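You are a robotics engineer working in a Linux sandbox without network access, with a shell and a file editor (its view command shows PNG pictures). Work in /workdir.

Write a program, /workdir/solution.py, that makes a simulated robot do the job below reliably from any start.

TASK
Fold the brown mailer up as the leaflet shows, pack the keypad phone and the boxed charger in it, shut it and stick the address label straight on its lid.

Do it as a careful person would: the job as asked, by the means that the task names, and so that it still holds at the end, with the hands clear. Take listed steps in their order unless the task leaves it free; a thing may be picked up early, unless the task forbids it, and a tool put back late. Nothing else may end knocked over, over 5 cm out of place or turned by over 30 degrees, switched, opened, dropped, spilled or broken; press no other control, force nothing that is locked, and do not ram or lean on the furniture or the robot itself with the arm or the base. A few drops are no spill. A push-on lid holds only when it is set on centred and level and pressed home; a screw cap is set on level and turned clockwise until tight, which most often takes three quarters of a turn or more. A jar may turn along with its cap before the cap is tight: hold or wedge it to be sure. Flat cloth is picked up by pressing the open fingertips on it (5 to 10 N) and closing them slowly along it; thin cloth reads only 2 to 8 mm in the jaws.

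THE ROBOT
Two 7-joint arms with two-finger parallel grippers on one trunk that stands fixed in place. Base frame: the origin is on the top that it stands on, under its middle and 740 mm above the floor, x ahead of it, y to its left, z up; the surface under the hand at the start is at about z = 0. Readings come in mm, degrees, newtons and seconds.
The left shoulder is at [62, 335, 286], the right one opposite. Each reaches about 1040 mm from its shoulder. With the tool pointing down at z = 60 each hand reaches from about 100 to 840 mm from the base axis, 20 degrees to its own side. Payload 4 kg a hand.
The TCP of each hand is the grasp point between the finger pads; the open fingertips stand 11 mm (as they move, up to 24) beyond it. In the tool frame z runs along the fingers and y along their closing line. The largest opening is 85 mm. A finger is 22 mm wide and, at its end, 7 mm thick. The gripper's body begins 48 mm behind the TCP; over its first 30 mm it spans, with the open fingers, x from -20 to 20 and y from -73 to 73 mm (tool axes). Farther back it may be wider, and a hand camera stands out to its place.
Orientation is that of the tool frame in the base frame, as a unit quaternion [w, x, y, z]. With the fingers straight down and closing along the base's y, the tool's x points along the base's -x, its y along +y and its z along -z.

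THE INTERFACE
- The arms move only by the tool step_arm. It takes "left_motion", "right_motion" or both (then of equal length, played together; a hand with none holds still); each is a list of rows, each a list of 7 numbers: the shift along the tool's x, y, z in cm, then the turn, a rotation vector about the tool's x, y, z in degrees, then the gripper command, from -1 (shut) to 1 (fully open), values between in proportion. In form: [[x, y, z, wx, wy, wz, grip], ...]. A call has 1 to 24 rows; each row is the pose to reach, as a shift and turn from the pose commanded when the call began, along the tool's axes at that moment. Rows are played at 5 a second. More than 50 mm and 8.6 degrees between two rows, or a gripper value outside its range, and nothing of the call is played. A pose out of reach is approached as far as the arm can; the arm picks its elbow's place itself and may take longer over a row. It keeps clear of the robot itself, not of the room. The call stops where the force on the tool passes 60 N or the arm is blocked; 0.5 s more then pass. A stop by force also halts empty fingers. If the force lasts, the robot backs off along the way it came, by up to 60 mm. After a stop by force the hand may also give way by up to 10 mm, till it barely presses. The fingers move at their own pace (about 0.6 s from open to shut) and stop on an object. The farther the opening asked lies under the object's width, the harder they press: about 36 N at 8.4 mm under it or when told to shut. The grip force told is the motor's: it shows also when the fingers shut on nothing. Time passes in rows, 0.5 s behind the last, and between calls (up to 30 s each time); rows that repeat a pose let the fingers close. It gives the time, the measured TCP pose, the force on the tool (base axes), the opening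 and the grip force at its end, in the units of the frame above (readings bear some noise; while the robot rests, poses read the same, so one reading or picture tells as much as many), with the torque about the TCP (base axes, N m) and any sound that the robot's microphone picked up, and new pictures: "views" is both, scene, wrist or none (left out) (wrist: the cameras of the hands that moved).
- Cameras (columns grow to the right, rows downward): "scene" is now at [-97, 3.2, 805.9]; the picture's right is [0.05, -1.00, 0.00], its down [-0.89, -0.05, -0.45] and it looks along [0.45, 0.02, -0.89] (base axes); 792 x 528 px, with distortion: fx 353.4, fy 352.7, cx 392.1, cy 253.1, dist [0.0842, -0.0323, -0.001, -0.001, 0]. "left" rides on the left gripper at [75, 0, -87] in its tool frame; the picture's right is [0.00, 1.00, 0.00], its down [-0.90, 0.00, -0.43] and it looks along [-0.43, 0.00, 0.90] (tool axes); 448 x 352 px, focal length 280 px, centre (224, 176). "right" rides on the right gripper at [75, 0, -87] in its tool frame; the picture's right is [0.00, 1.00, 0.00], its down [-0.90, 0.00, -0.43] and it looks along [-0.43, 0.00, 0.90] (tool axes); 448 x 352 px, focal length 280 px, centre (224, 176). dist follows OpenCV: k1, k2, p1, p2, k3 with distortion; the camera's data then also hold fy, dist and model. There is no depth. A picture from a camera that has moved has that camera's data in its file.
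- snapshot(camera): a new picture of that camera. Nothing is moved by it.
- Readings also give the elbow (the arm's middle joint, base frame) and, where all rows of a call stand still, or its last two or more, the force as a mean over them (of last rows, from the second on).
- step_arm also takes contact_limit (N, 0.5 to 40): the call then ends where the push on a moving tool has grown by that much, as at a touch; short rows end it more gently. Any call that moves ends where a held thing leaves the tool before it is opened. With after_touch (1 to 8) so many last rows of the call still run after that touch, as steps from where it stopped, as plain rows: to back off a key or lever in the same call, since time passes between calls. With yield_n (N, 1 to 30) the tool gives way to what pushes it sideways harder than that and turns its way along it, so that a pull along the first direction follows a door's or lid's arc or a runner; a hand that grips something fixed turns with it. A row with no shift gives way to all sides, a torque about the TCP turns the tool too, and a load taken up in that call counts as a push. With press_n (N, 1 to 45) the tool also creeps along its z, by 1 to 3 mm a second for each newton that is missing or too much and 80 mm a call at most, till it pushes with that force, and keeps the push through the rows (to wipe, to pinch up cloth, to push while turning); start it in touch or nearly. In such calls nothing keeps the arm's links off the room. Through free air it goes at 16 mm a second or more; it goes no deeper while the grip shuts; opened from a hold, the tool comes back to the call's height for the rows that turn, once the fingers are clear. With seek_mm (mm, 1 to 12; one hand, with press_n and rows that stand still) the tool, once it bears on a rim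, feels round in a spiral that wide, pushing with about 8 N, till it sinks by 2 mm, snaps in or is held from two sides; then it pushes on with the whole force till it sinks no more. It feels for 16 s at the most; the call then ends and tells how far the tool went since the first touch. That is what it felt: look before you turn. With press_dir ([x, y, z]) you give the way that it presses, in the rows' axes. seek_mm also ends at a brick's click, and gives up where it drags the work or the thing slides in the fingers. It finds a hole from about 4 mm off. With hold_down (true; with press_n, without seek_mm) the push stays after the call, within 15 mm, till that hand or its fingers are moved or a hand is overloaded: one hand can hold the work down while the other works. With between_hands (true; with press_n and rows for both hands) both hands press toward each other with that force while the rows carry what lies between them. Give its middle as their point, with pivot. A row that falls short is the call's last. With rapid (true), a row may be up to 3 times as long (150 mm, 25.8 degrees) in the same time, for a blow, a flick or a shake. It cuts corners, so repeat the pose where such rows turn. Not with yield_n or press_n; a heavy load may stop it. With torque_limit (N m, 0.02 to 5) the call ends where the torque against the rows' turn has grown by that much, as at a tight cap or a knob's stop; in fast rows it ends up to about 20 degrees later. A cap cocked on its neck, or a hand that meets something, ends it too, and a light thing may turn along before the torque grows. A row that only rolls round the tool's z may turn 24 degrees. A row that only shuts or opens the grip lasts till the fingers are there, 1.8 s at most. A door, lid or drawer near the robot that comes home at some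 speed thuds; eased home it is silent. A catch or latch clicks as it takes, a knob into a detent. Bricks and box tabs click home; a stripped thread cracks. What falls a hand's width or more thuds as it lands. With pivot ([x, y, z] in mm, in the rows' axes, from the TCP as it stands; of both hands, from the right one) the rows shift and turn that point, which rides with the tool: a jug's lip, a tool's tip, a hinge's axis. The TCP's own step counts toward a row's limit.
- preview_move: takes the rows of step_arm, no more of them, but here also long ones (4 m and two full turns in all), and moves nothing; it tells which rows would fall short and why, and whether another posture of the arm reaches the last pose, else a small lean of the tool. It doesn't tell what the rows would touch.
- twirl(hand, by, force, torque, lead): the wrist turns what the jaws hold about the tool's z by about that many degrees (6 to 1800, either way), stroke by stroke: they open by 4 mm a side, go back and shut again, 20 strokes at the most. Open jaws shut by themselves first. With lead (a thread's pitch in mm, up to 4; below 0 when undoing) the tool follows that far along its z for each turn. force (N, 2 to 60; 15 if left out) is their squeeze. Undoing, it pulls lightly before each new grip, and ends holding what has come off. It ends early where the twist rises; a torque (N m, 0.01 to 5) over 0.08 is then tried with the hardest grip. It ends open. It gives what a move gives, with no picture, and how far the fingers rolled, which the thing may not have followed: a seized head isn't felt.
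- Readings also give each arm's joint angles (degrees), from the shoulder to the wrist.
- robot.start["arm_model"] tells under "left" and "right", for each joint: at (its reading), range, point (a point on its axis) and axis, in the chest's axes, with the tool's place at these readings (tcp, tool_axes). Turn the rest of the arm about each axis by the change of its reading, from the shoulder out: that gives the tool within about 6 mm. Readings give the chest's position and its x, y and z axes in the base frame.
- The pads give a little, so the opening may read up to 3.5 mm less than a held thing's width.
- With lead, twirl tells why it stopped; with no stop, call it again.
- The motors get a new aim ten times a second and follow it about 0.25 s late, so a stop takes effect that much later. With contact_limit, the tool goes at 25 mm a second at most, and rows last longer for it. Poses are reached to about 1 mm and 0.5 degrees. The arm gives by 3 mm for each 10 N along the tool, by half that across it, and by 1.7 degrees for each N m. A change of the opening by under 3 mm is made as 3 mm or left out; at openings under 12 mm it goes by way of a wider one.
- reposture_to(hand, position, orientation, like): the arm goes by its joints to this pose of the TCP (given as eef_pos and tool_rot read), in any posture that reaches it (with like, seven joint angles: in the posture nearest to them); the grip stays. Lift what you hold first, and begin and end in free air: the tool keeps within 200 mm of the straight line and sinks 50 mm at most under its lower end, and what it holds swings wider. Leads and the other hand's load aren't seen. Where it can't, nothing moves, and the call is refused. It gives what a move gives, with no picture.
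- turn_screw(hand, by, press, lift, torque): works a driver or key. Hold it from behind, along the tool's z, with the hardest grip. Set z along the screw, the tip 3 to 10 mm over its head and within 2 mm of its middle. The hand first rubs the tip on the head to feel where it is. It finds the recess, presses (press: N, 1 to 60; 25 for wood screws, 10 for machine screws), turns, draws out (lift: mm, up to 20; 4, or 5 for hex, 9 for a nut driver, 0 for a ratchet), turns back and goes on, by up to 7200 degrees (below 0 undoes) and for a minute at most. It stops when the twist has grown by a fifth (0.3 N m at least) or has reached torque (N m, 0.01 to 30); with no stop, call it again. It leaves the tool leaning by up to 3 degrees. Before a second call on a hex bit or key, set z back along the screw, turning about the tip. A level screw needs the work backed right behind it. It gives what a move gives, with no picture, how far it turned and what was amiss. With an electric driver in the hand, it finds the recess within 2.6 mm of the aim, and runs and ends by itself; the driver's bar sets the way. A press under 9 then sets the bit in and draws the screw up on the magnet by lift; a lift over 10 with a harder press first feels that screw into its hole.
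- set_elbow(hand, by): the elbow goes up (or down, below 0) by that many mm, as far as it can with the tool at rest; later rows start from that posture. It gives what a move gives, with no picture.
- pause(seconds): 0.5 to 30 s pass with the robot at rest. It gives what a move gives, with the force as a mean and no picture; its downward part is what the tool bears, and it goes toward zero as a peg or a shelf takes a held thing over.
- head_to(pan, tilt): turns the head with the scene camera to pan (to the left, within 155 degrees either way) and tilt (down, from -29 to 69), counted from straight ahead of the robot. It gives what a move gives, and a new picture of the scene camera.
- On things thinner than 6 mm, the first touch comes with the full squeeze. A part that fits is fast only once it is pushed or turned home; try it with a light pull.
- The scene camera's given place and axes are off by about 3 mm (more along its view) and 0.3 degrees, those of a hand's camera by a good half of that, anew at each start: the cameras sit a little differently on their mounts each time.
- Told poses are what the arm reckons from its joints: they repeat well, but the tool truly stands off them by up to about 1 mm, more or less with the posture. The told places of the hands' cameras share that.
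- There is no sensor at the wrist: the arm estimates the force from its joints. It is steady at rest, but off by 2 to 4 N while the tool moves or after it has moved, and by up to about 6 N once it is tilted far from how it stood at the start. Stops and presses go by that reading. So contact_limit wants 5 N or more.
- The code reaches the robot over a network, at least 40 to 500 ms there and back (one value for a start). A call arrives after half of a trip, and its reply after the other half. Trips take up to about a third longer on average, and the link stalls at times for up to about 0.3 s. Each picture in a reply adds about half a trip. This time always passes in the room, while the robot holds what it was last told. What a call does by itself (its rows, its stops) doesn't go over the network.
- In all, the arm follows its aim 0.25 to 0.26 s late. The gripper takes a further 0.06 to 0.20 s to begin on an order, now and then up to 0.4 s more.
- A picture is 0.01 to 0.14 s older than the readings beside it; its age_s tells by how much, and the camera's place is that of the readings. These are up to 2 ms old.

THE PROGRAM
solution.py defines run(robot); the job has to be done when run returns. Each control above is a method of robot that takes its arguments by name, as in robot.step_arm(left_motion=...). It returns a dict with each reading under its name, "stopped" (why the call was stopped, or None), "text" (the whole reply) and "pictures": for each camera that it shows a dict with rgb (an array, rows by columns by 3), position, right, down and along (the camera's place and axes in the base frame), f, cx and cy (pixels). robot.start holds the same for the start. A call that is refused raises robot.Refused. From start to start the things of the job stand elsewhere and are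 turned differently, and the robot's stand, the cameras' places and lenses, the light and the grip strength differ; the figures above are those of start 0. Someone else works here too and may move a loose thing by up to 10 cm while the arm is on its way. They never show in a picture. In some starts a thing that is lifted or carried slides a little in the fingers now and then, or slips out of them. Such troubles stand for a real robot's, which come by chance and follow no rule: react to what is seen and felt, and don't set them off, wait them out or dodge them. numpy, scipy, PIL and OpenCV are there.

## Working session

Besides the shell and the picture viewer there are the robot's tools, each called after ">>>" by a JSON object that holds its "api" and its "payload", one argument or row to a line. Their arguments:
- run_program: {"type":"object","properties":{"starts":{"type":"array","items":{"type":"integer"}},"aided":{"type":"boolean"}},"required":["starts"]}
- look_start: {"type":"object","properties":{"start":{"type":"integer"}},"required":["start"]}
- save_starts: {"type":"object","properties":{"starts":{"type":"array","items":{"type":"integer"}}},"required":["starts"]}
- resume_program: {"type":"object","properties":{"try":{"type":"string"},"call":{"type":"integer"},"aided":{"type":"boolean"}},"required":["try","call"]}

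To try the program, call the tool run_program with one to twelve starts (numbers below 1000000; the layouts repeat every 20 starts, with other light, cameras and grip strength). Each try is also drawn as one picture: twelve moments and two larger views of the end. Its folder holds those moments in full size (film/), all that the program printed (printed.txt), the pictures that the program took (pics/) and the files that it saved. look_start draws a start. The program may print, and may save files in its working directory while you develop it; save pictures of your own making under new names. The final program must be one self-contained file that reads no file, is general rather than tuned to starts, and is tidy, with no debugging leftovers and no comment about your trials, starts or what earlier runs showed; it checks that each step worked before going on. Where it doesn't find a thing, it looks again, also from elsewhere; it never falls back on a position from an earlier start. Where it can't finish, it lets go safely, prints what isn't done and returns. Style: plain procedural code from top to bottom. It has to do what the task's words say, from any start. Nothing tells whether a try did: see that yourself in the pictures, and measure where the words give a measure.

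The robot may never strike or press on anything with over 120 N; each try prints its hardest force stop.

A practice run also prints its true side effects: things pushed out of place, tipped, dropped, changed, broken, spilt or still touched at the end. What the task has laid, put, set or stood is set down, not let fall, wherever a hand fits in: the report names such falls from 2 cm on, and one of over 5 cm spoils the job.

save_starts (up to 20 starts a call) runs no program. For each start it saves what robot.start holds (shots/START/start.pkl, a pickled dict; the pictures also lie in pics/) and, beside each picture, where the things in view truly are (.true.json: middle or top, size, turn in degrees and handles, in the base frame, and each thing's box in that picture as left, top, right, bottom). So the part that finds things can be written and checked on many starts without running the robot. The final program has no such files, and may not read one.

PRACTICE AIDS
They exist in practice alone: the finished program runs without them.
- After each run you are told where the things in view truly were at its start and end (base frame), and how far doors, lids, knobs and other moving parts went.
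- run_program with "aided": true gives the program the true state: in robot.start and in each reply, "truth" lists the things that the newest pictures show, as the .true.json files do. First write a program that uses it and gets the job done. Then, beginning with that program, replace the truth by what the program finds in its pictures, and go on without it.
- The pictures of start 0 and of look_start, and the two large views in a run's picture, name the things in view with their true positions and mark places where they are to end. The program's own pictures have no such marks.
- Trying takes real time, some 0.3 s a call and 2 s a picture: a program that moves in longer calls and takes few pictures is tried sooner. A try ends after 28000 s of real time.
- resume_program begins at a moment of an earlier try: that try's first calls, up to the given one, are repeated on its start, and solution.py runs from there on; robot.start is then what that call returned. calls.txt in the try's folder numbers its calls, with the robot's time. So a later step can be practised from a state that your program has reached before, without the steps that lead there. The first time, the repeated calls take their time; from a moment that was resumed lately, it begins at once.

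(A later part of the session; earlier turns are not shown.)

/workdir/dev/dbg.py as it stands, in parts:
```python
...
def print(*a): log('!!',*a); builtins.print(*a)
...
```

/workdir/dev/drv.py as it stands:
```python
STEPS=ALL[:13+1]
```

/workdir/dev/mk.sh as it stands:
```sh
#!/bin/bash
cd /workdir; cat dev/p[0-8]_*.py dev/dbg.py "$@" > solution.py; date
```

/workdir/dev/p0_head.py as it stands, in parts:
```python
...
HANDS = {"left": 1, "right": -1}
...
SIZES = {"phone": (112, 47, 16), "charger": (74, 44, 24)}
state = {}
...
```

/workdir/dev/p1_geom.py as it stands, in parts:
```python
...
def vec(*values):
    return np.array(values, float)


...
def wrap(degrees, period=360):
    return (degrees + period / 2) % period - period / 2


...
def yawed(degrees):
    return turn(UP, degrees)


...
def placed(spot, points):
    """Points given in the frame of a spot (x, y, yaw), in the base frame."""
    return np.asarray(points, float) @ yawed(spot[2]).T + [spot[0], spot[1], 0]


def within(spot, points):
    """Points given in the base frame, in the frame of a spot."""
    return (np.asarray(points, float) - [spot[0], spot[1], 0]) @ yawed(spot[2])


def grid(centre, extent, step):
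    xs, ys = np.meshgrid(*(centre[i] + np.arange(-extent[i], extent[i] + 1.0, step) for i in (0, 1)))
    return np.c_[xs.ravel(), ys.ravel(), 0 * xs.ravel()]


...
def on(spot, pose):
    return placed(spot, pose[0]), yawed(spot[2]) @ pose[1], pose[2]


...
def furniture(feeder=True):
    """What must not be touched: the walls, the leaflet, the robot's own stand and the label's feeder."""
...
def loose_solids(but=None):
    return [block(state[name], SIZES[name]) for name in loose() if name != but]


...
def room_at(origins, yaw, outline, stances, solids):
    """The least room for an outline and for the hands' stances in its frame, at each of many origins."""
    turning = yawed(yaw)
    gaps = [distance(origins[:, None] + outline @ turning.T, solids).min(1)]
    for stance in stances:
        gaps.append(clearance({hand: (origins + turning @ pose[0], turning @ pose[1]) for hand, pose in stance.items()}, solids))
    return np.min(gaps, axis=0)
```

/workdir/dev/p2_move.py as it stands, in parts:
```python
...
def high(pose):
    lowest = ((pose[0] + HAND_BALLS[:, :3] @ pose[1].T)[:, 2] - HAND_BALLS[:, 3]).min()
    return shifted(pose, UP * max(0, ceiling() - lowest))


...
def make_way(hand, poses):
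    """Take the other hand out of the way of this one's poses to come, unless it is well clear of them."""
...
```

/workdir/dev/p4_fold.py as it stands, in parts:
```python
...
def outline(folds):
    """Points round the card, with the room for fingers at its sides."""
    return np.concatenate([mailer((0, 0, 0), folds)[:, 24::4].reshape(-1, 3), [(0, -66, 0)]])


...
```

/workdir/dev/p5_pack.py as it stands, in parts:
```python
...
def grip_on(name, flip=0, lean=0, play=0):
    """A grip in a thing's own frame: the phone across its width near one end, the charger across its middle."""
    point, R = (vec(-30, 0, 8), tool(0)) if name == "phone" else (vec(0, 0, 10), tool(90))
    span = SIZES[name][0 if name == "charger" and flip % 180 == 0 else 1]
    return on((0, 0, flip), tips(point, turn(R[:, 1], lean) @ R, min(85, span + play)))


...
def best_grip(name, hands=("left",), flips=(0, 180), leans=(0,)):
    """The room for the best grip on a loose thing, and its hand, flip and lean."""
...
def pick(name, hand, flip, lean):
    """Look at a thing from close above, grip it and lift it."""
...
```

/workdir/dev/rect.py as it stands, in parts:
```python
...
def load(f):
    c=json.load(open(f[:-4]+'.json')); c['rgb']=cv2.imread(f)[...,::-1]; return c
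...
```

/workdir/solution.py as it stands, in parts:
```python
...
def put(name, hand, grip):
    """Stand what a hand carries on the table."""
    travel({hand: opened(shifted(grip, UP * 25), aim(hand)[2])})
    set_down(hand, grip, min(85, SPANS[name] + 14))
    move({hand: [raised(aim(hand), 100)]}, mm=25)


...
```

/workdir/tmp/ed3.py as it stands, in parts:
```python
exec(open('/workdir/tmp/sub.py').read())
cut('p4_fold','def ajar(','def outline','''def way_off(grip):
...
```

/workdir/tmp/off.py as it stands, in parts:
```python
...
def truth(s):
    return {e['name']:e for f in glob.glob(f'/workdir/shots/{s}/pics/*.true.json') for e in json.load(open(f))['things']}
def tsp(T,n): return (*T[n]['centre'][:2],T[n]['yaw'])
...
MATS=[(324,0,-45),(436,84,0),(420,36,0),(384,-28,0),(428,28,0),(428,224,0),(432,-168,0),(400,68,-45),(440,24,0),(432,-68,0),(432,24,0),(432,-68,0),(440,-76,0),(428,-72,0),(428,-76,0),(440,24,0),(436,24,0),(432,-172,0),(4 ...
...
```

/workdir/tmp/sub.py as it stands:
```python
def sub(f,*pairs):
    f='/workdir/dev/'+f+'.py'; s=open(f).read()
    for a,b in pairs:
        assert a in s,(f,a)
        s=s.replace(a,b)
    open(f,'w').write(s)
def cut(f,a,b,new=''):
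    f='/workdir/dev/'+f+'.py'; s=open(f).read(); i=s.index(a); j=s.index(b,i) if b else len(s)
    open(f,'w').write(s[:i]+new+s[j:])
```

```bash
cd /workdir && cat dev/p5_pack.py dev/p6_label.py dev/p7_run.py
```

```text
# -------------------------------------------------------------------- packing

FLIPS = {"phone": (0, 180), "charger": (0, 90, 180, 270)}
LEANS = 0, -20, 20, -35, 35


def grip_on(name, flip=0, lean=0, play=0):
    """A grip in a thing's own frame: the phone across its width near one end, the charger across its middle."""
    point, R = (vec(-30, 0, 8), tool(0)) if name == "phone" else (vec(0, 0, 10), tool(90))
    span = SIZES[name][0 if name == "charger" and flip % 180 == 0 else 1]
    return on((0, 0, flip), tips(point, turn(R[:, 1], lean) @ R, min(85, span + play)))


def hover(name, flip, lean):
    """The pose, behind a grip, from which the open hand's camera shows the thing."""
    wide = grip_on(name, flip, lean, 17)
    return shifted(wide, wide[1] @ vec(20 if name == "phone" else 0, 0, -100))


def best_grip(name, hands=("left",), flips=(0, 180), leans=(0,)):
    """The room for the best grip on a loose thing, and its hand, flip and lean."""
    top = mailer((0, 0, 0), state["folds"])[..., 2].max()
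    solids = furniture() + loose_solids(but=name)
    solids.append(block((*placed(state["box"], [0, 30, 0])[:2], state["box"][2]), (200, 180, top)))
    options, bias = [], np.clip(4 + state[name][1] / 25, -10, 10)
    for hand, flip, lean in product(hands, flips, leans):
        pose, above = on(state[name], grip_on(name, flip, lean)), on(state[name], hover(name, flip, lean))
        room = clearance({hand: stacked([pose, high(pose), above, high(above)])}, solids).min()
        room -= 25 * state["unreached"].count((hand, flip))
        score = min(3 * room, room, 20) - abs(lean) / 5 - abs(wrap(azimuth(pose) - 45)) / 25 + HANDS[hand] * bias
        options.append((score, room, hand, flip, lean))
    return max(options)[1:]


def find_loose(name):
    if name not in state:
        seek(name, placed(state["mat"], [-140, 300, 0]))


def pick(name, hand, flip, lean):
    """Look at a thing from close above, grip it and lift it."""
    wide, snug = grip_on(name, flip, lean, 17), grip_on(name, flip, lean)
    state["unreached"].append((hand, flip))
    make_way(hand, [on(state[name], wide)])
    travel({hand: on(state[name], hover(name, flip, lean))})
    state["unreached"].clear()
    before = state.pop(name)
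    spot = find(name, look(hand), before, (30, 30))
    check(spot, f"the {name} is not where it was")
    spot = (*spot[:2], before[2] + wrap(spot[2] - before[2], 180))
    check(abs(spot[2] - before[2]) < 25, f"the {name} has turned")
    move({hand: [on(spot, shifted(wide, -wide[1][:, 2] * 40))]}, mm=30)
    move({hand: [on(spot, wide)]}, mm=8, contact_limit=12)
    grip = opened(on(spot, snug), snug[2] - 7)
    move({hand: [grip]})
    check(abs(width(hand) - snug[2]) < 4, f"the fingers did not close on the {name}")
    state.update(load=name, source=(hand, grip))
    move({hand: [shifted(grip, UP * 30)]}, mm=15)


def still_gripped():
    hand, grip = state["source"]
    return width(hand) > grip[2] + 3


def set_down(hand, way, play):
    """Lower what a hand carries along a way till it touches, and open the fingers by some play."""
    check(still_gripped(), f"the {state['load']} slipped")
    move({hand: [opened(pose, aim(hand)[2]) for pose in (*way[:-1], shifted(way[-1], -UP))]},
         mm=8, contact_limit=8, may_stop=True)
    check(aim(hand)[0][2] < way[-1][0][2] + 9, f"the {state['load']} met something on its way down")
    state["load"] = None
    move({hand: [opened(aim(hand), min(85, width(hand) + play))]})


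def put(hand, grip):
    """Stand what a hand carries on the table."""
    travel({hand: opened(shifted(grip, UP * 25), aim(hand)[2])})
    set_down(hand, [grip], 14)
    move({hand: [raised(aim(hand), 100)]}, mm=25)


def park(name, keep_clear):
    """Move a loose thing to where it is clear of some points and the left hand can take it from above."""
    _, hand, flip, lean = best_grip(name, HANDS, FLIPS[name], LEANS)
    grip, origins, options = grip_on(name, flip, lean), grid((370, 200), (220, 440), 20), []
    solids = furniture() + loose_solids(but=name)
    keep_clear = np.r_[keep_clear[::3], placed((410, 45, 90), outline({}))] * [1, 1, 0]
    free = np.linalg.norm(origins[:, None] - keep_clear, axis=2).min(1)
    free = np.minimum(free, within(state["mat"], origins)[:, 0] + 470)
    points = grid((0, 0), (56, 42), 14)
    for yaw in range(0, 360, 30):
        room = room_at(origins, yaw, points, [{hand: grip}, {hand: high(grip)}], solids)
        later = np.max([room_at(origins, yaw, points[:1], [{"left": grip_on(name, way)}], solids) for way in (0, 180)], axis=0)
        score = 2 * np.minimum(np.minimum(room, later), 25) + 20 * np.minimum(room - 4, 0)
        score += np.minimum(free - 80, 30) + np.minimum(origins[:, 1], 500) / 20
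        score -= np.linalg.norm(origins[:, :2] - state[name][:2], axis=1) / 60 + abs(wrap(yaw - state[name][2])) / 40
        options.append((score.max(), (*origins[score.argmax(), :2], yaw)))
    spot = max(options)[1]
    pick(name, hand, flip, lean)
    make_way(hand, [on(spot, grip)])
    put(hand, on(spot, grip))
    state[name] = spot


def make_room(points):
    """Put the phone and the charger aside where they lie near any of these points."""
    for name in SIZES:
        if name not in state["packed"]:
            find_loose(name)
            if distance(points * [1, 1, 0], [block(state[name], SIZES[name])]).min() < 15:
                park(name, points)


def lies_inside(name):
    """Whether a thing was last seen flat within the mailer's walls."""
    a, b = SIZES[name][0] / 2, SIZES[name][1] / 2
    corners = within(state["box"], placed(state[name], [(*corner, 0) for corner in oblong(-a, a, -b, b)]))
    return (abs(corners[:, :2]) < (95, 58)).all()


def fetch(name):
    """Take a thing in the left hand, from above."""
    if best_grip(name)[0] < 3:
        park(name, placed(state["box"], grid((0, 30), (150, 150), 30)))
    make_way("left", [box(grip_on("phone")), box(grip_on("charger", 180))])
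    pick(name, *best_grip(name)[1:])


def look_inside(name):
    spot = find({"phone": "packed phone"}.get(name, name), look("left"), state["box"], (48, 48))
    check(spot, f"the {name} does not show in the mailer")
    state[name] = spot
    check(lies_inside(name), f"the {name} is not inside the mailer")


def pack_phone():
    """Lay the phone in the mailer and push it against the back wall."""
    find_loose("phone")
    if not lies_inside("phone"):
        fetch("phone")
        down = opened(swung(shifted(grip_on("phone"), vec(0, 1, 3.5)), vec(56, 0, 3), [0, 1, 0], 8), aim("left")[2])
        funnel = [shifted(raised(down, 130), vec(0, v, z)) for v, z in ((-38, -10), (-22, -32), (0, -48))]
        approach({"left": shifted(funnel[0], vec(150, 0, 10))})
        move({"left": [box(pose) for pose in funnel]})
        set_down("left", [box(down)], 5)
        move({"left": [box(opened(pose, 52)) for pose in funnel[::-1]]}, mm=20)
    state.pop("phone", None)
    travel({"left": box(tips([0, -37, 110], tool(FRONT)))})
    look_inside("phone")
    u, v, _ = within(state["box"], [*state["phone"][:2], 0])
    if v < 24:
        move({"left": [box(tips([u, -37, z], tool(FRONT, 0, 11))) for z in (75, 9)]}, mm=15)
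        move({"left": [box(tips([u, -3.5, 9], tool(FRONT)))]}, mm=6)
        move({"left": [box(tips([u, v, z], tool(FRONT))) for v, z in ((-15, 12), (-15, 80), (-37, 110))]}, mm=25)
        look_inside("phone")
    check(within(state["box"], [*state["phone"][:2], 0])[1] > 21, "the phone leaves no room for the charger")
    state["packed"].append("phone")


def pack_charger():
    """Lay the charger in the mailer, in front of the phone."""
    find_loose("charger")
    if not lies_inside("charger"):
        fetch("charger")
        down = opened(shifted(grip_on("charger", 180), vec(0, -22.5, 3.5)), aim("left")[2])
        way = [shifted(down, vec(0, v, z)) for v, z in ((2, 96), (2, 66), (2, 48), (-4, 26), (-4, 11), (0, 3), (0, 0))]
        approach({"left": shifted(way[0], vec(150, -15, 0))})
        move({"left": [box(pose) for pose in way[:2]]})
        set_down("left", [box(pose) for pose in way[2:]], 9)
        move({"left": [raised(aim("left"), 130)]}, mm=20)
        look_inside("charger")
    state["packed"].append("charger")


# ------------------------------------------------------------------- shutting

def closer(lid, flap, lean, behind=35, opening=None):
    """The pose with one fingertip on the lid, so far behind its front edge, and the other on the tuck flap.

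    lid is the lid's angle from upright and flap the tuck flap's angle against it."""
    (c, s), (cf, sf), R = cos_sin(lid), cos_sin(lid + flap), tool(0, 0, -lean)
    corner = vec(-25, 54, 64.6) + vec(0, -s, c) * 104.4
    on_lid = corner - vec(0, -s, c) * behind + vec(0, c, s) * 1.5
    forward = R[:, 1] * -np.sign(R[1, 1])
    if opening is None:
        opening = ((corner - on_lid) @ vec(0, cf, sf) + 1.5) / (forward @ vec(0, cf, sf))
    return tips(on_lid + forward * opening / 2, R, opening)


RIM_HOLD = tips([99.7, -5, 66], tool(FRONT, 35))
BEHIND_LID = shifted(closer(-28, 82, -22, 22, 85), vec(0, 12, 0))


def arrange_for_packing():
    """Bring the mailer to where it can be packed, shut and labelled."""
    def label_room(origins, yaw):
        return np.max([lay[0] for lay in label_lays(origins, yaw, picks)], axis=0) + max(0, 30 - picks[0][0])

    picks = label_picks()
    stances = [{"left": pose} for pose in (grip_on("phone"), high(grip_on("phone")), tips([150, -37, 110], tool(FRONT)))]
    stances += [{"left": RIM_HOLD, "right": pose}
                for pose in (BEHIND_LID, high(BEHIND_LID), closer(43, 82, -32, 50), closer(77, 117, 24, 50))]
    arrange(90, stances, label_room)


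def tuck_lid():
    """Bring the lid down with one finger, while the other bends the tuck flap in behind the front wall."""
    way = [closer(lid, 82, lean, behind, 85) for lid, lean, behind in
           ((-15, -22, 25), (0, -22, 30), (15, -24, 37), (30, -27, 44), (43, -32, 50))]
    move({"right": [box(pose) for pose in [BEHIND_LID, *way, closer(43, 82, -32, 50, 65)]]}, mm=15)
    for flap, lean in ((82, -17), (100, -12), (117, -8)):
        move({"right": [box(closer(43, flap, lean, 50))]}, mm=10, degrees=4)
    for lid, lean in ((56, 5), (68, 16), (77, 24)):
        move({"right": [box(closer(lid, 117, lean, 50))]}, mm=5)
    for lid, lean, behind, opening in ((79, 12, 50, 60), (81, 0, 48, 64), (86, -10, 40, 55), (92, -10, 25, 40)):
        move({"right": [box(closer(lid, 90, lean, behind, opening))]}, mm=6)
    move({"right": [shifted(aim("right"), -UP * 8)]}, mm=3)
    move({"right": [box(tips([-25, -42, 125], tool(0)))]}, mm=20)


def check_shut():
    check(angle("back wall") + angle("lid") > 177, "the lid stands ajar")


def shut():
    """Tuck the lid in and press it home till it stays."""
    approach({"left": shifted(RIM_HOLD, vec(12, 0, 20)), "right": shifted(BEHIND_LID, vec(0, 20, 70))})
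    move({"left": [box(RIM_HOLD), box(shifted(RIM_HOLD, vec(-3, 0, -12)))]}, mm=6)
    if angle("lid") < 70:
        tuck_lid()
    state["pending"] = {"lid": 90, "flap": 89}
    move({"right": [box(tips([-25, -42, z], tool(0))) for z in (125, 100)]})
    move({"right": [box(tips([-25, -42, z], tool(0))) for z in (62, 50)]}, mm=4)
    pause(16)
    move({"right": [box(tips([-25, -42, 130], tool(0)))]}, mm=15)
    move({"left": [box(shifted(RIM_HOLD, vec(50, 0, 40)))]}, mm=20)
    confirm(*HANDS)
    check_shut()


# ------------------------------------------------------------------ the label

LABEL_PLACE = 8


def corner_grip(style, lean, height, rise=0, back=0, deeper=0, opening=0):
    """A pose, in the label's frame, for the pinch on a corner of its free edge.

    The corner is bent up so that the hand leans by lean; the rest of the label rises by rise from its far edge.
    The under finger stands back from the corner by back, and deeper along it."""
    corner, camera, skew = style
    R = turn([1, 0, 0], lean) @ turn([0, 1, 0], skew * corner) @ tool(camera)
    (c, s), (cr, sr), slant = cos_sin(lean), cos_sin(rise), cos_sin(skew)[1]
    bend = vec(corner * (40 - 10 * slant), 46 - 61.3 * cr, height + 61.3 * sr)
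    return tips(bend + vec(0, -s, c) * (8 + 11 * slant - deeper) + vec(0, c, s) * (opening / 2 - back), R, opening)


def scoop_corner(style, lean):
    """The way down in front of the label's free edge and up under its corner."""
    deeper = max(0, 20 - 30.7 * cos_sin(lean)[1])
    steps = (40, -35, 56), (40, deeper, 56), (26, deeper, 44), (16, deeper / 4, 28), (6, 0, 13), (0, 0, 0)
    return [on(state["label"], corner_grip(style, lean, FEEDER_TOP, 0, *step)) for step in steps]


def unstick(style, laying, height):
    """The way in which the upper finger comes to hold the laid label down, and the under finger leaves its glue."""
    steps = (laying, 0, 0, 24), (15, 0, 0, 24), (4, 0, 0, 24), (-15, 0, 0, 24), (-15, -6, 0, 24), (-15, -6, 46, 70)
    return [corner_grip(style, lean, height + z, 0, back, 0, opening) for lean, z, back, opening in steps]


def label_picks():
    """The hands, styles and leans in which the label is best taken from its feeder, each with its score."""
    def score(lean):
        way = scoop_corner(style, lean)
        room = clearance({hand: stacked(way + [raised(way[0], 200)])}, furniture(feeder=False)).min()
        return min(room, 40) - abs(lean - 35) / 5

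    picks = []
    for hand, *style in product(HANDS, (-1, 1), (0, 180), (0, 15, 30, 45, 60)):
        lean = max((25, 35, 45, 55), key=score)
        picks.append((score(lean) - style[2] / 10, hand, style, lean))
    return sorted(picks, reverse=True)[:8]


def label_lays(origins, yaw, picks):
    """Every way of taking and laying the label, with its score for a mailer at each of many origins."""
    lays = []
    for (score, hand, style, lean), flip, laying in product(picks, (0, 180), (20, 30)):
        poses = [corner_grip(style, laying, LID_TOP + 45, 90 - laying), *unstick(style, laying, LID_TOP)[::2]]
        room = room_at(origins, yaw, vec([0, 0, 0]), [{hand: on((LABEL_PLACE, 0, flip), pose)} for pose in poses], furniture())
        lays.append((np.minimum(score, room) + (score + np.minimum(room, 40) + laying / 2 - 60) / 10, hand, style, lean, flip, laying))
    return lays


def look_at_label(views):
    spot = find("label", views, state["label"], (30, 30))
    if spot is None or abs(wrap(spot[2] - state["label"][2])) > 20:
        seek("label", state["label"])
        raise Trouble("the label was not where it had been")
    state["label"] = spot


def peel_label(hand, style, lean):
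    """Pinch a corner of the label and roll it about its far side till the feeder lets go of it."""
    above = perch(hand, state["label"][:2])
    make_way(hand, [above, *scoop_corner(style, lean)])
    travel({hand: above})
    look_at_label(look(hand))
    way = scoop_corner(style, lean)
    travel({hand: way[0]})
    move({hand: way[1:-1]}, mm=6)
    move({hand: way[-1:]})
    check(width(hand) > 0.1, "the fingers did not close on the label")
    slack, far_edge = force(hand), placed(state["label"], [-55 * style[0], 0, FEEDER_TOP])
    axis = yawed(state["label"][2]) @ vec(0, -style[0], 0)
    for degrees in (1.5, 3, 4.5, 6, 9):
        move({hand: [swung(way[-1], far_edge, axis, degrees)]}, mm=3)
    check(np.linalg.norm(force(hand) - slack) < 9, "the feeder did not let go of the label")
    state.update(load="label", source=(hand, way[-1]))
    move({hand: [shifted(way[-1], UP * 45), raised(way[-1], 200)]}, mm=25)


def lowered(spot, height, share=0):
    """The pose that holds the label with its far edge on a top, and the rest of it risen by a share of the most."""
    _, style, _, _, laying = state["lay"]
    return on(spot, corner_grip(style, laying, height, share * (90 - laying)))


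def let_down(spot, height):
    """Let the hanging label down on a top, from its far edge to the pinched corner, and take the fingers off it."""
    (hand, style, _, _, laying), state["load"] = state["lay"], None
    move({hand: [lowered(spot, height + 10, 1)]})
    move({hand: [lowered(spot, height, share) for share in np.linspace(1, 0, 8)] + [lowered(spot, height - 2.5)]}, mm=6)
    way = [on(spot, pose) for pose in unstick(style, laying, height)]
    move({hand: way[:-1]}, mm=4)
    move({hand: way[-1:]}, mm=3)
    move({hand: [shifted(way[-1], UP * 50)]}, mm=10)


def lay_label():
    """Take the label from its feeder and lay it on the lid."""
    def target():
        return (*placed(state["box"], [LABEL_PLACE, 0, 0])[:2], state["box"][2] + state["lay"][3])

    if state["load"] != "label":
        lays = label_lays(vec([*state["box"][:2], 0]), state["box"][2], label_picks())
        state["lay"] = max(lays, key=lambda lay: lay[0])[1:]
        peel_label(*state["lay"][:3])
    hand = state["lay"][0]
    make_way(hand, [lowered(target(), LID_TOP)])
    travel({hand: lowered(target(), LID_TOP + 30, 1)})
    locate(*HANDS)
    check(width(hand) > 0.1, "the label slipped")
    let_down(target(), LID_TOP)


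def press_label():
    """Press the label down at nine points, and see that it lies straight and wholly on the lid."""
    def seen():
        travel({hand: box(tips([LABEL_PLACE, 0, 150], R))})
        views = look(hand, "scene")
        fit_mailer(views)
        spot = find("stuck label", views[:1], state["box"], (40, 40))
        check(spot, "the label does not show on the lid")
        return (*within(state["box"], [*spot[:2], 0])[:2], wrap(spot[2] - state["box"][2], 180))

    hand, R = max(product(HANDS, map(tool, (FRONT, 0, 180))), key=lambda option: min(
        30, clearance({option[0]: stacked([box(tips([u, v, 70], option[1])) for u in (-40, 50) for v in (-35, 35)])},
                      furniture()).min()) + 5 * (option[0] == state["lay"][0]) + 5 * box(tips(UP, option[1]))[1][0, 0])
    make_way(hand, [box(tips([LABEL_PLACE, 0, 70], R))])
    spot = seen()
    for point in placed(spot, grid((0, 0), (37, 37), 37) * [1, 0.83, 0]):
        heights = 100, LID_TOP + 6, LID_TOP + point[1] / 24 - 6, LID_TOP + point[1] / 24 - 6, 100
        move({hand: [box(tips(point + UP * z, R)) for z in heights]}, mm=15)
    u, v, yaw = seen()
    check_shut()
    state["labelled"] = abs(yaw) < 5 and abs(u) < 30 and abs(v) < 8


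# -------------------------------------------------------------------- the job

def wake(robot):
    state.clear()
    state.update(robot=robot, reading=robot.start, folds={}, pending={}, locked=[], packed=[], unreached=[], load=None,
                 clicks=0, labelled=False)
    state["aim"] = {hand: (*measured(hand), min(85, width(hand))) for hand in HANDS}
    state["grey"] = {camera: white_balance(picture) for camera, picture in robot.start["pictures"].items()}
    state["mount"] = {camera: np.zeros(3) for camera in state["grey"]}
    for hand in HANDS:
        aim_camera(hand, robot.start["pictures"][hand])


def survey():
    """Find the walls from the mat, then the blank, the label, the phone and the charger."""
    if "walls" not in state:
        rooms = {mat: clearance(state["aim"], walls(mat), joints=False) for mat in find_mat(look(*HANDS, "scene"))}
        state["walls"] = [wall for mat, room in rooms.items() if room >= min(-20, max(rooms.values())) for wall in walls(mat)]
    rest()
    views = look(*HANDS, "scene")
    search_mailer(views)
    mats = find_mat(views)
    seek("label", vec(*mats[0]) + [-130, -300, 0])
    state["mat"] = min(mats, key=lambda mat: within(mat, [*state["label"][:2], 0])[1])
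    state["walls"] = walls(state["mat"])
    for name in SIZES:
        find_loose(name)


def withdraw():
    """Put back what is carried, open the fingers and draw them back. Only the label is kept in the hand."""
    if state["load"] in SIZES and still_gripped():
        put(*state["source"])
    keeper = state["lay"][0] if state["load"] == "label" else None
    if keeper is None or width(keeper) < 0.1:
        keeper = state["load"] = None
    for hand in sorted(HANDS, key=lambda hand: np.linalg.norm(force(hand))):
        if hand != keeper and high(aim(hand))[0][2] > aim(hand)[0][2] + 1:
            move({hand: [opened(aim(hand), min(85, width(hand) + 14) if width(hand) > 0.1 else 0)]}, may_stop=True)
            way = [shifted(aim(hand), -aim(hand)[1][:, 2] * 75)]
            if state["locked"] and within(state["box"], way[0][0])[1] < 0:
                way.append(shifted(way[0], yawed(state["box"][2]) @ vec(0, -25, 0)))
            move({hand: way}, mm=20, may_stop=True)


def recover():
    """After a trouble: let go, and find the mailer afresh from above."""
    withdraw()
    if "mat" in state:
        rest()
        views = look(*HANDS, "scene")
        try:
            fit_mailer(views)
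        except Trouble:
            search_mailer(views)


def give_up():
    """Let go of everything; a label that is still in the hand goes back on its feeder."""
    try:
        withdraw()
        if state["load"] == "label":
            travel({state["lay"][0]: lowered(state["label"], FEEDER_TOP + 30, 1)})
            let_down(state["label"], FEEDER_TOP)
    except Trouble as trouble:
        print(f"The hands could not be cleared: {trouble}.")


def attempt(step):
    for tried in range(TRIES):
        try:
            if tried:
                recover()
            return step()
        except Trouble as trouble:
            if tried == TRIES - 1:
                raise
            print(f"Trying again: {trouble}")


TRIES = 5
STEPS = [("finding the things", survey), ("raising one end", raise_first_end), ("raising the other end", raise_second_end),
         ("raising the lid", raise_lid), ("folding the back wall", fold_back_wall),
         ("folding one side", lambda: fold_side(-1)), ("folding the other side", lambda: fold_side(1)),
         ("placing the mailer", arrange_for_packing), ("packing the phone", pack_phone),
         ("packing the charger", pack_charger), ("shutting the lid", shut),
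         ("laying the label", lay_label), ("pressing the label", press_label), ("clearing the hands", rest)]


def run(robot):
    wake(robot)
    for number, (_, step) in enumerate(STEPS):
        try:
            attempt(step)
        except Trouble as trouble:
            print(f"Stopped: {trouble}. Not done: {', '.join(name for name, _ in STEPS[number:])}.")
            give_up()
            return
    print("Done." if state["labelled"] else "Not done: the label is on the lid, but not straight within its edges.")
```

```bash
cd /workdir && cat tmp/dry.py tmp/dry2.py; cat tmp/dryall.sh; cat dev/dbg.py; cat dev/upto.sh; cat tmp/sub.py; ls; ls tries 2>/dev/null | tail -5
```

```text
exec(open('/workdir/tmp/off.py').read())
import sys,inspect,builtins
LABS=[(132,-198,-117),(433,-237,-90),(438,-312,-63),(252,-378,-67),(351,-319,-78),(240,-131,-54),(191,-515,-89),(158,-158,-157),(288,-317,-65),(436,-305,-102),(202,-310,-57),(432,-353,-67),(435,-404,-99),(395,-414,-92),(422,-349,-77),(249,-249,-86),(179,-230,-118),(352,-510,-68),(240,-404,-70),(203,-204,-124)]
LOW={'call','move','fly','swing','cross','fly_if_apart','travel','pause','<lambda>','<genexpr>','who','account','approach','make_way','pinch'}
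def who():
    f=sys._getframe(); tr=''
    while f.f_code.co_name in LOW:
        if f.f_code.co_name=='travel': tr='>'
        f=f.f_back
    return tr+f.f_code.co_name
W={}; OUT=[]
class Rd(dict):
    def __getitem__(o,k):
        h,what=k.split('_',1)
        if what=='elbow': return posture(h,*aim(h)[:2])[1]
        if what=='force': return [0,0,35]
        if what=='width': return max(aim(h)[2],3)+(7 if state['load'] in SIZES else 0)
def account(poses):
    ps={h:stacked(poses[h]) if h in poses else aim(h) for h in HANDS}
    w=who(); sol=furniture(feeder='peel_label' not in w)
    for h in poses:
        c,r,m=body(h,ps[h]); parts={'j':m.min(),**{'WLPpbbF'[-len(sol)-(len(sol)<7):][i] if len(state['walls'])==3 else 'w':(distance(c,[s])-r).min() for i,s in enumerate(sol)},'h':clearance(ps,[],only='x').min()}
        k=min(parts,key=parts.get); key=(w,h[0]+k)
        W[key]=min(W.get(key,99),parts[k])
def call(control,**k):
    if control=='step_arm':
        poses={}
        for h in HANDS:
            if h+'_motion' in k:
                p,R,_=aim(h); poses[h]=[(p+R@vec(*r[:3])*10,R@Rotation.from_rotvec(np.radians(r[3:6])).as_matrix(),0) for r in k[h+'_motion']]; n=len(poses[h])
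        account(poses); state['t']+=n*.2+.9
    elif control=='reposture_to':
        h=k['hand']; w,x,y,z=k['orientation']; b=(vec(*k['position']),Rotation.from_quat([x,y,z,w]).as_matrix(),0)
        account({h:list(zip(*pose_of(h,np.linspace(posture(h,*aim(h)[:2])[0],posture(h,*b[:2])[0],14)),[0]*14))}); state['t']+=4
    elif control=='pause': state['t']+=k['seconds']
    return {'stopped':None,'text':''}
def measured(h): return aim(h)[:2]
def look(*c): state['t']+=.5*len(c); return []
def check(c,m):
    if not c and 'clear way' in m: OUT.append('NOWAY:'+who())
def fit_mailer(v,s=0,proof=0): state['folds'].update(state['pending']); state['pending']={}
def search_mailer(v): pass
def find_mat(v): return [TRUE['mat']]
def find(name,views,centre,extent,solids=()):
    name=name.replace('packed ','')
    if name=='stuck label': return state['box']
    if name in SIZES and extent==(48,48): return (*placed(state['box'],[0,28 if name=='phone' else -20,0])[:2],state['box'][2])
    return TRUE[name]
def peel(*a,_p=peel): _p(*a); return True
def park(name,k,_p=park):
    _p(name,k); TRUE[name]=state[name]; OUT.append(f'park {name} {state["source"][0]} {vec(*state[name]).round()} gap{distance(placed(state[name],grid((0,0),(SIZES[name][0]//2,SIZES[name][1]//2),4)),loose_solids(but=name)+furniture()).min():.0f}')
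def slide(g,*a,_p=slide): OUT.append(f'S{vec(*g).round().astype(int)}'); _p(g,*a)
def dry(s,true=None):
    global TRUE
    st=pickle.load(open(f'/workdir/shots/{s}/start.pkl','rb')); T=truth(s); W.clear(); OUT.clear(); t0=time.time()
    T={**pickle.load(open('/workdir/tmp/things.pkl','rb')).get(s,{}),**T}
    TRUE={'mat':MATS[s],'label':LABS[s]}
    for n,k in (('phone','keypad phone'),('charger','boxed charger')):
        if k not in T: OUT.append('?'+n)
        TRUE[n]=tsp(T,k) if k in T else (450,480+60*(n=='phone'),0)
    TRUE.update(true or {})
    state.clear(); state.update(reading=Rd(),folds={},pending={},locked=[],packed=[],unreached=[],load=None,clicks=0,t=0,box=tsp(T,'brown mailer'))
    state['aim']={h:(vec(*st[h+'_eef_pos']),Rotation.from_quat(np.roll(st[h+'_tool_rot'],-1)).as_matrix(),85) for h in HANDS}
    for name,step in STEPS: step()
    print(s,f"t{state['t']:.0f} cpu{time.time()-t0:.0f}",' '.join(OUT),'lay',*state['lay'],'|',' '.join(f'{w}:{k}{v:.0f}' for (w,k),v in W.items() if v<8),flush=True)
if __name__=='__main__':
    for s in sys.argv[1:]: dry(int(s))
import sys
src=open('/workdir/tmp/dry.py').read().replace("if __name__=='__main__':","if 0:")
exec(src)
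_acc=account
def account(poses):
    _acc(poses)
    for h in poses:
        ps=stacked(poses[h]); c,r,m=body(h,ps)
        if m.min()<-8:
            i=m.argmin(); q=posture(h,*poses[h][i][:2]); print(' J',who(),h,round(m.min()),'q',q[0].round(),'reach',np.linalg.norm(q[2]-SHOULDER*[1,HANDS[h],1]).round(),'p',poses[h][i][0].round(),'az',round(azimuth(poses[h][i])),'box',vec(*state['box']).round())
_routes=routes
def routes(goals):
    p=_routes(goals)
    if min(p)[0]<-10: print(' R',sys._getframe(2).f_code.co_name,sys._getframe(3).f_code.co_name,[(round(a),h,len(w)) for a,h,w in p],{h:(aim(h)[0].round(),round(azimuth(aim(h)))) for h in HANDS},{h:(g[0].round(),round(azimuth(g)),clearance({h:g},furniture()).round(),clearance({h:high(g)},furniture()).round()) for h,g in goals.items()})
    return p
N=int(sys.argv[1]); STEPS=STEPS[:N+1]
for s in sys.argv[2:]:
    try: dry(int(s))
    except KeyError: print(s,OUT)
cd /workdir; (python tmp/dry.py 0 2 4 6 8 10 12 14 16 18 > tmp/o0 2>&1 & python tmp/dry.py 1 3 5 7 9 11 13 15 17 19 > tmp/o1 2>&1; wait); cat tmp/o0 tmp/o1 | sed -E 's/\[ +/[/g; s/\.( |\])/\1/g; s/  +/ /g' | sort -n


import sys,time,pickle,gzip,base64,builtins
np.set_printoptions(precision=1,suppress=True,linewidth=250)
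LOG=open('log.txt','w'); TR={}; D={'n':0}
def log(*a):
    LOG.write(' '.join(' '.join(str(x) for x in a).split())+'\n'); LOG.flush()
def print(*a): log('!!',*a); builtins.print(*a)
LOW={'call','move','fly','swing','cross','fly_if_apart','travel','pause','<lambda>','<genexpr>','who','approach','make_way','look','locate','confirm','fit_mailer','agrees','convincing','find','look_at_side','safe_rows','straighten','through'}
def who():
    f=sys._getframe(); tr=''
    while f.f_code.co_name in LOW:
        if f.f_code.co_name=='travel': tr='>'
        f=f.f_back
    return tr+f.f_code.co_name
def frozen(): return {k:({a:b for a,b in v.items() if a not in('pictures','text','truth')} if k=='reading' else v) for k,v in state.items() if k!='robot'}
_call=call
def call(control,**k):
    D['n']+=1; n=D['n']
    r=_call(control,**k)
    for e in r.get('truth') or []: TR[e['name'].replace('brown mailer ','')]=e; D.setdefault('fresh',set()).add(e['name'].replace('brown mailer ',''))
    if control=='snapshot':
        pickle.dump({**{k:v for k,v in r.items() if k!='text'},**frozen(),'who':who()},gzip.open(f"look{n:03d}.pkl",'wb',1)); return r
    extra=[l[:150] for l in r.get('text','').split('\n') if l and not l.startswith(('time','left_','right_','chest','head','left joints','right joints','stops so far','hardest'))]
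    s=f"m{n} {who()} t{r['time']:.0f}"
    for h in HANDS:
        if h+'_motion' in k or k.get('hand')==h:
            p,R=measured(h); b=state.get('box',(0,0,0)); s+=f" {h[0].upper()}{'^' if 'by' in k else '~' if 'hand' in k else ''}{within(b,p+R[:,2]*reach(width(h))).round()} F{(force(h)@yawed(b[2])).round()} w{width(h)} e{elbow_drift(h):.0f}"
    log(s.replace('. ',' ').replace('.]',']'))
    if extra: log(f'!! m{n}',who(),extra)
    return r
TN={'flap':'tuck flap','wing':'lid wing','outer':'outer wall','top':'wall top','inner':'inner wall'}
def tname(k): return TN.get(k,k) if isinstance(k,str) else ('right ' if k[1]>0 else 'left ')+TN.get(k[0],k[0])
def short(k): return ''.join(w[0] for w in tname(k).split()).upper()
def terr(spot,n,period=360):
    e=TR.get(n)
    return '' if not e else 'err'+str(vec(spot[0]-e['centre'][0],spot[1]-e['centre'][1],wrap(spot[2]-e['yaw'],period)))
_vote=brown_vote
def brown_vote(views,more,less=None):
    v=_vote(views,more,less); D['v']=D.get('v','')+f" {'A' if less is None else 'V'}{v:.2f}"; return v
_agrees=agrees
def agrees(views,parts,matches):
    D['v']=D.get('v','')+' '+'/'.join(f'{a}:{b}' for a,b in matches); return _agrees(views,parts,matches)
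_fm=fit_mailer
def fit_mailer(views,*a,**k):
    D['v']=''
    try: _fm(views,*a,**k)
    finally:
        fr=D.get('fresh',())
        log(f"L{D['n']}",who(),vec(*state['box']).round(),terr(state['box'],'brown mailer') if 'brown mailer' in fr else '',D['v'],' '.join(f"{short(k)}{v:.0f}"+(f"/{TR[tname(k)]['now']:.0f}" if tname(k) in fr and abs(TR[tname(k)]['now']-v)>3 else '') for k,v in state['folds'].items()),
          ' '.join(f"?{short(k)}={TR[tname(k)]['now']:.0f}" for k in PANELS if k not in state['folds'] and tname(k) in fr and abs(TR[tname(k)].get('now',0))>4)); D['fresh']=set()
_conv=convincing
def convincing(score,a,b):
    D['c'].append((_conv(score,a,b),(a-3*b)*(1+score),f"{score:.2f} {a}:{b}")); return D['c'][-1][0]
_find=find
def find(name,*a):
    D['c']=[]; r=_find(name,*a); log(f"F{D['n']}",who(),name,r and vec(*r).round(),max(D['c'])[2],r and terr(r,{'phone':'keypad phone','charger':'boxed charger','label':'address label','stuck label':'address label','packed phone':'keypad phone'}.get(name),180)); return r
_slide=slide
def slide(goal,*a): log('== slide',vec(*goal)); _slide(goal,*a)
_attempt=attempt
def attempt(step):
    i=[s for _,s in ALL].index(step); log(f"== STEP {i} {ALL[i][0]} after call {D['n']}"); pickle.dump((D['n'],frozen()),open(f'state{i}.pkl','wb')); _attempt(step)
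ALL=list(STEPS)
TRIES=3
def T(tag,cam='scene',*names):
    D['fresh']=set(); call('snapshot',camera=cam); e=TR.get('brown mailer')
    log(f"T{D['n']}",tag,' '.join(f"{short(k)}{TR[tname(k)]['now']:.0f}" for k in PANELS if tname(k) in D['fresh'] and abs(TR[tname(k)].get('now',0))>4),terr(state['box'],'brown mailer'))

_move=move
def move(ways,*a,**k):
    r=_move(ways,*a,**k); f=sys._getframe(1).f_code.co_name
    for h in ways:
        if f=='through' and aim(h)[2]<10: T(f"roll g{state['reading'][h+'_gripper_force']}",h)
    return r
#!/bin/bash
cd /workdir; echo "STEPS=ALL[:$1+1]" > dev/drv.py; dev/mk.sh dev/drv.py; python -c "import ast;ast.parse(open('solution.py').read())"
def sub(f,*pairs):
    f='/workdir/dev/'+f+'.py'; s=open(f).read()
    for a,b in pairs:
        assert a in s,(f,a)
        s=s.replace(a,b)
    open(f,'w').write(s)
def cut(f,a,b,new=''):
    f='/workdir/dev/'+f+'.py'; s=open(f).read(); i=s.index(a); j=s.index(b,i) if b else len(s)
    open(f,'w').write(s[:i]+new+s[j:])
dev
old1
pics
runs
shots
solution.py
start0
tmp
```

```bash
cd /workdir && (python tmp/dry2.py 13 6 > tmp/o0 2>&1 & python tmp/dry2.py 13 17 > tmp/o1 2>&1; wait); cat tmp/o0 tmp/o1; cat tmp/off.py; ls shots/6 shots/6/pics; python -c "
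import pickle
print(pickle.load(open('tmp/things.pkl','rb')).keys())"
```

```text
 J >rest right -13 q [ -11.    2.    0.  100.   -0.   78. -169.] reach 479.0 p [ 378. -390.  330.] az 180 box [ 347. -177. -128.]
 R pick park [(-30, 'left', 1)] {'left': (array([402.,  30., 240.]), 0), 'right': (array([ 330., -340.,  255.]), 0)} {'left': (array([469.,  46., 107.]), -30, np.float64(-25.0), np.float64(-28.0))}
 J >pick left -28 q [ 34.  59.   0.  33.  -2. 123.  -4.] reach 706.0 p [469.  46. 239.] az -30 box [365.  30.  90.]
6 t891 cpu86 S[ 425 -285    0] S[ 500 -315  100] S[ 425 -240  100] S[ 320 -300   80] S[365  30  90] park phone left [390. 360. 150.] gap34 park charger left [410.  80. 330.] gap67 NOWAY:check park charger left [ 250. -240.   30.] gap99 lay right [1, 0, 15] 35 0 20 | >rest:rj-13 raise_lid:lh2 >fold_wing:lj7 >put:lj1 >pick:lj-28 >pick:lP-25 pick:lP-19
17 t907 cpu73 S[ 395 -255    0] park phone left [390. 340. 330.] gap52 park charger left [390. 180.  60.] gap80 S[380  30  80] park charger left [410. 180.  60.] gap70 S[365  15 100] park charger left [ 550. -160.  180.] gap86 S[ 335 -240   80] S[395   0  90] park charger right [ 390. -240.  180.] gap141 lay right [1, 0, 0] 35 0 30 | pick:lj7 raise_lid:lh2 >fold_back_wall:rj8 >fold_side:lj-4 raise_side:rF4 >slide:lj4
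import json,glob,pickle,re,time
exec(''.join(open(f).read() for f in sorted(glob.glob('/workdir/dev/p[0-8]_*.py'))))
np.set_printoptions(precision=1,suppress=True,linewidth=200)
STARTS=list(range(20))+[21,41,61,81,101]
def truth(s):
    return {e['name']:e for f in glob.glob(f'/workdir/shots/{s}/pics/*.true.json') for e in json.load(open(f))['things']}
def tsp(T,n): return (*T[n]['centre'][:2],T[n]['yaw'])
def start(s,cal=True):
    st=pickle.load(open(f'/workdir/shots/{s}/start.pkl','rb')); P=st['pictures']
    state.clear(); state.update(reading=st,grey={c:white_balance(p) for c,p in P.items()},mount={c:np.zeros(3) for c in P})
    if cal:
        for h in HANDS: aim_camera(h,P[h])
    return P
def overlay(pic,view,parts,k=2,tint='brown'):
    im=np.ascontiguousarray(pic['rgb'][...,::-1]).copy()
    if 'dist' in pic:
        f=pic['f']; K=lambda fy:np.array([[f,0,pic['cx']-.5],[0,fy,pic['cy']-.5],[0,0,1]]); im=cv2.undistort(im,K(pic['fy']),np.array(pic['dist'],float),None,K(f))
    im=cv2.convertScaleAbs(im,alpha=min(2.2,220/np.percentile(im,97))); hid=np.isnan(view[tint]); im[hid]=im[hid]*.6+[70,0,0]
    im=cv2.resize(im,None,fx=k,fy=k,interpolation=cv2.INTER_CUBIC)
    m,e=silhouette(view,parts); px=pixels(view,parts.reshape(-1,3))
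    for a,b in e: cv2.line(im,tuple(np.int32(((px[a]+.5)*k-.5)*16).tolist()),tuple(np.int32(((px[b]+.5)*k-.5)*16).tolist()),(0,0,255),1,cv2.LINE_AA,4)
    return im
def sheet(ims,cols):
    ims=[cv2.resize(i,ims[0].shape[1::-1]) for i in ims]
    while len(ims)%cols: ims.append(ims[0]*0)
    cv2.imwrite('/workdir/tmp/a.png',np.vstack([np.hstack(ims[i:i+cols]) for i in range(0,len(ims),cols)]))
import gzip
MATS=[(324,0,-45),(436,84,0),(420,36,0),(384,-28,0),(428,28,0),(428,224,0),(432,-168,0),(400,68,-45),(440,24,0),(432,-68,0),(432,24,0),(432,-68,0),(440,-76,0),(428,-72,0),(428,-76,0),(440,24,0),(436,24,0),(432,-172,0),(428,-76,0),(440,124,0)]
def saved(f):
    r=pickle.load(gzip.open(f)); rd=r.get('reading') or {k:v for h in HANDS for k,v in ((h+'_tool_rot',[0,1,0,0]),(h+'_eef_pos',rest_pose(h)[0]),(h+'_width',0),(h+'_elbow',posture(h,*rest_pose(h)[:2])[1]))}; state.update(reading=rd,mount=r['mount'],grey=r['grey']); (c,p),=r['pictures'].items()
    return r,p,view_of(c,p)
shots/6:
pics
start.pkl

shots/6/pics:
000_left.json
000_left.png
000_left.true.json
000_right.json
000_right.png
000_right.true.json
000_scene.json
000_scene.png
000_scene.true.json
dict_keys([0, 1, 2, 3, 4, 5, 6, 7, 8, 9, 10, 11, 12, 13, 14, 15, 16, 17, 18, 19])
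```

View /workdir/shots/6/pics/000_scene.png

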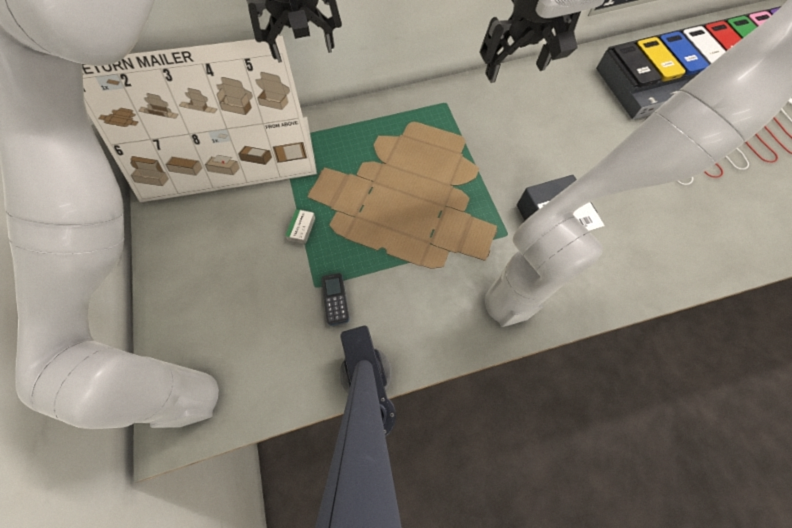

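View /workdir/shots/17/pics/000_scene.png

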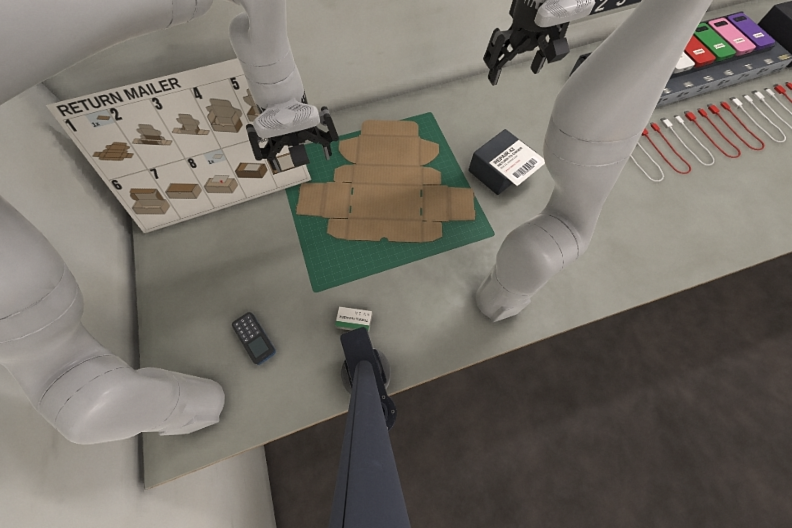

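```bash
cd /workdir && python -c "
exec(open('tmp/off.py').read())
th=pickle.load(open('tmp/things.pkl','rb'))
for s in range(20):
    T={**th[s],**truth(s)}
    print(s,MATS[s],*[(n[:5],[round(v) for v in tsp(T,n)]) for n in ('brown mailer','keypad phone','boxed charger') if n in T])
"
```

```text
0 (324, 0, -45) ('brown', [214, 145, -125]) ('keypa', [553, 226, -118]) ('boxed', [470, 371, -157])
1 (436, 84, 0) ('brown', [349, 45, 157]) ('keypa', [338, 489, 8]) ('boxed', [409, 345, 83])
2 (420, 36, 0) ('brown', [334, 13, -115]) ('keypa', [135, 207, -126]) ('boxed', [273, 341, 20])
3 (384, -28, 0) ('brown', [355, -53, -69]) ('keypa', [299, 298, -37]) ('boxed', [102, 131, -97])
4 (428, 28, 0) ('brown', [258, 10, -80]) ('keypa', [281, 338, 35]) ('boxed', [425, 373, 54])
5 (428, 224, 0) ('brown', [344, 218, -84]) ('keypa', [167, 581, 146]) ('boxed', [375, 647, -42])
6 (432, -168, 0) ('brown', [347, -177, -128]) ('keypa', [174, 26, 175]) ('boxed', [369, 63, -30])
7 (400, 68, -45) ('brown', [287, 155, 9]) ('keypa', [501, 317, 97]) ('boxed', [543, 492, 147])
8 (440, 24, 0) ('brown', [434, 13, 87]) ('keypa', [169, 229, 85]) ('boxed', [396, 405, 147])
9 (432, -68, 0) ('brown', [289, -53, 6]) ('keypa', [301, 284, -151]) ('boxed', [430, 212, 46])
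10 (432, 24, 0) ('brown', [242, 54, -56]) ('keypa', [284, 304, 1]) ('boxed', [424, 341, 26])
11 (432, -68, 0) ('brown', [255, -46, 162]) ('keypa', [199, 303, -58]) ('boxed', [375, 196, 139])
12 (440, -76, 0) ('brown', [241, 40, -173]) ('keypa', [362, 196, 0]) ('boxed', [270, 282, -172])
13 (428, -72, 0) ('brown', [331, 20, -179]) ('keypa', [299, 226, 157]) ('boxed', [455, 311, -82])
14 (428, -76, 0) ('brown', [274, -85, -14]) ('keypa', [138, 167, -103]) ('boxed', [465, 278, 69])
15 (440, 24, 0) ('brown', [488, 41, 98]) ('keypa', [457, 451, 151]) ('boxed', [266, 268, -125])
16 (436, 24, 0) ('brown', [400, 33, -102]) ('keypa', [161, 197, -154]) ('boxed', [180, 412, -1])
17 (432, -172, 0) ('brown', [397, -177, -111]) ('keypa', [154, 209, 18]) ('boxed', [118, -7, 63])
18 (428, -76, 0) ('brown', [441, -66, 104]) ('keypa', [205, 146, 143]) ('boxed', [422, 321, 157])
19 (440, 124, 0) ('brown', [315, 219, 65]) ('keypa', [247, 473, 1]) ('boxed', [424, 512, -100])
```

```bash
cd /workdir && cp -r dev tmp/dev_bak1 && python - <<'E'
exec(open('/workdir/tmp/sub.py').read())
cut('p5_pack','def park(name, keep_clear):','def make_room','''def gap_to(points, origins, yaw, name):
    """How far a thing at each of many origins would lie from the nearest of some points."""
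    offsets = (points @ yawed(yaw) - (origins @ yawed(yaw))[:, None])[..., :2]
    return (abs(offsets) - vec(*SIZES[name][:2]) / 2).max(2).min(1)


def park(name, keep_clear):
    """Move a loose thing clear of some points, if possible to where it can stay till the left hand takes it."""
    _, hand, flip, lean = best_grip(name, HANDS, FLIPS[name], LEANS)
    grip, origins, options = grip_on(name, flip, lean), grid((370, 200), (220, 440), 20), []
    origins = origins[within(state["mat"], origins)[:, 0] > -380]
    solids, footprint = furniture() + loose_solids(but=name), grid((0, 0), (56, 42), 14)
    keep_clear = np.unique(np.round(keep_clear[:, :2] / 10), axis=0) @ np.eye(2, 3) * 10
    workplace = keep_clear if len(state["locked"]) == 2 else placed((410, 45, 90), outline({}))
    for yaw in range(0, 360, 30):
        room = room_at(origins, yaw, footprint, [{hand: grip}, {hand: high(grip)}], solids)
        later = [room_at(origins, yaw, footprint, [{"left": grip_on(name, way)}], solids) for way in (0, 180)]
        gap = gap_to(keep_clear, origins, yaw, name)
        score = 20 * np.minimum(room - 4, 0) + 8 * np.minimum(gap - 25, 0)
        score += np.minimum(room, 25) + 1.5 * np.clip(np.max(later, axis=0), -15, 25)
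        score += np.minimum(np.minimum(gap, gap_to(workplace, origins, yaw, name)), 65) + np.minimum(origins[:, 1], 500) / 20
        score -= np.linalg.norm(origins[:, :2] - state[name][:2], axis=1) / 60 + abs(wrap(yaw - state[name][2])) / 40
        options.append((score.max(), (*origins[score.argmax(), :2], yaw)))
    spot = max(options)[1]
    pick(name, hand, flip, lean)
    make_way(hand, [on(spot, grip)])
    put(hand, on(spot, grip))
    state[name] = spot


''')
E
(python tmp/dry2.py 13 6 > tmp/o0 2>&1 & python tmp/dry2.py 13 17 > tmp/o1 2>&1; wait); cat tmp/o0 tmp/o1
```

```text
 J >rest right -13 q [ -11.    2.    0.  100.   -0.   78. -169.] reach 479.0 p [ 378. -390.  330.] az 180 box [ 347. -177. -128.]
6 t867 cpu90 S[ 425 -285    0] S[ 500 -315  100] S[ 425 -240  100] S[ 320 -300   80] S[365  30  90] park phone left [390. 340. 150.] gap54 park charger left [ 530. -120.  180.] gap50 lay right [1, 0, 15] 35 0 20 | >rest:rj-13 raise_lid:lh2 >fold_wing:lj7
17 t867 cpu78 S[ 395 -255    0] park phone left [390. 360.   0.] gap57 park charger left [230. 340.  90.] gap63 S[380  30  80] S[380  15 100] S[ 335 -240   80] S[395   0  90] park charger left [430. 340.   0.] gap54 lay right [1, 0, 0] 35 0 30 | pick:lj5 raise_lid:lh2 >fold_back_wall:rj8 >fold_side:lj-4 raise_side:rF4 >slide:lj4
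```

```bash
cd /workdir && dev/upto.sh 13 && (bash tmp/dryall.sh > tmp/dryall.out 2>&1 &)
```

```text
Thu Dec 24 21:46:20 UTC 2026
```

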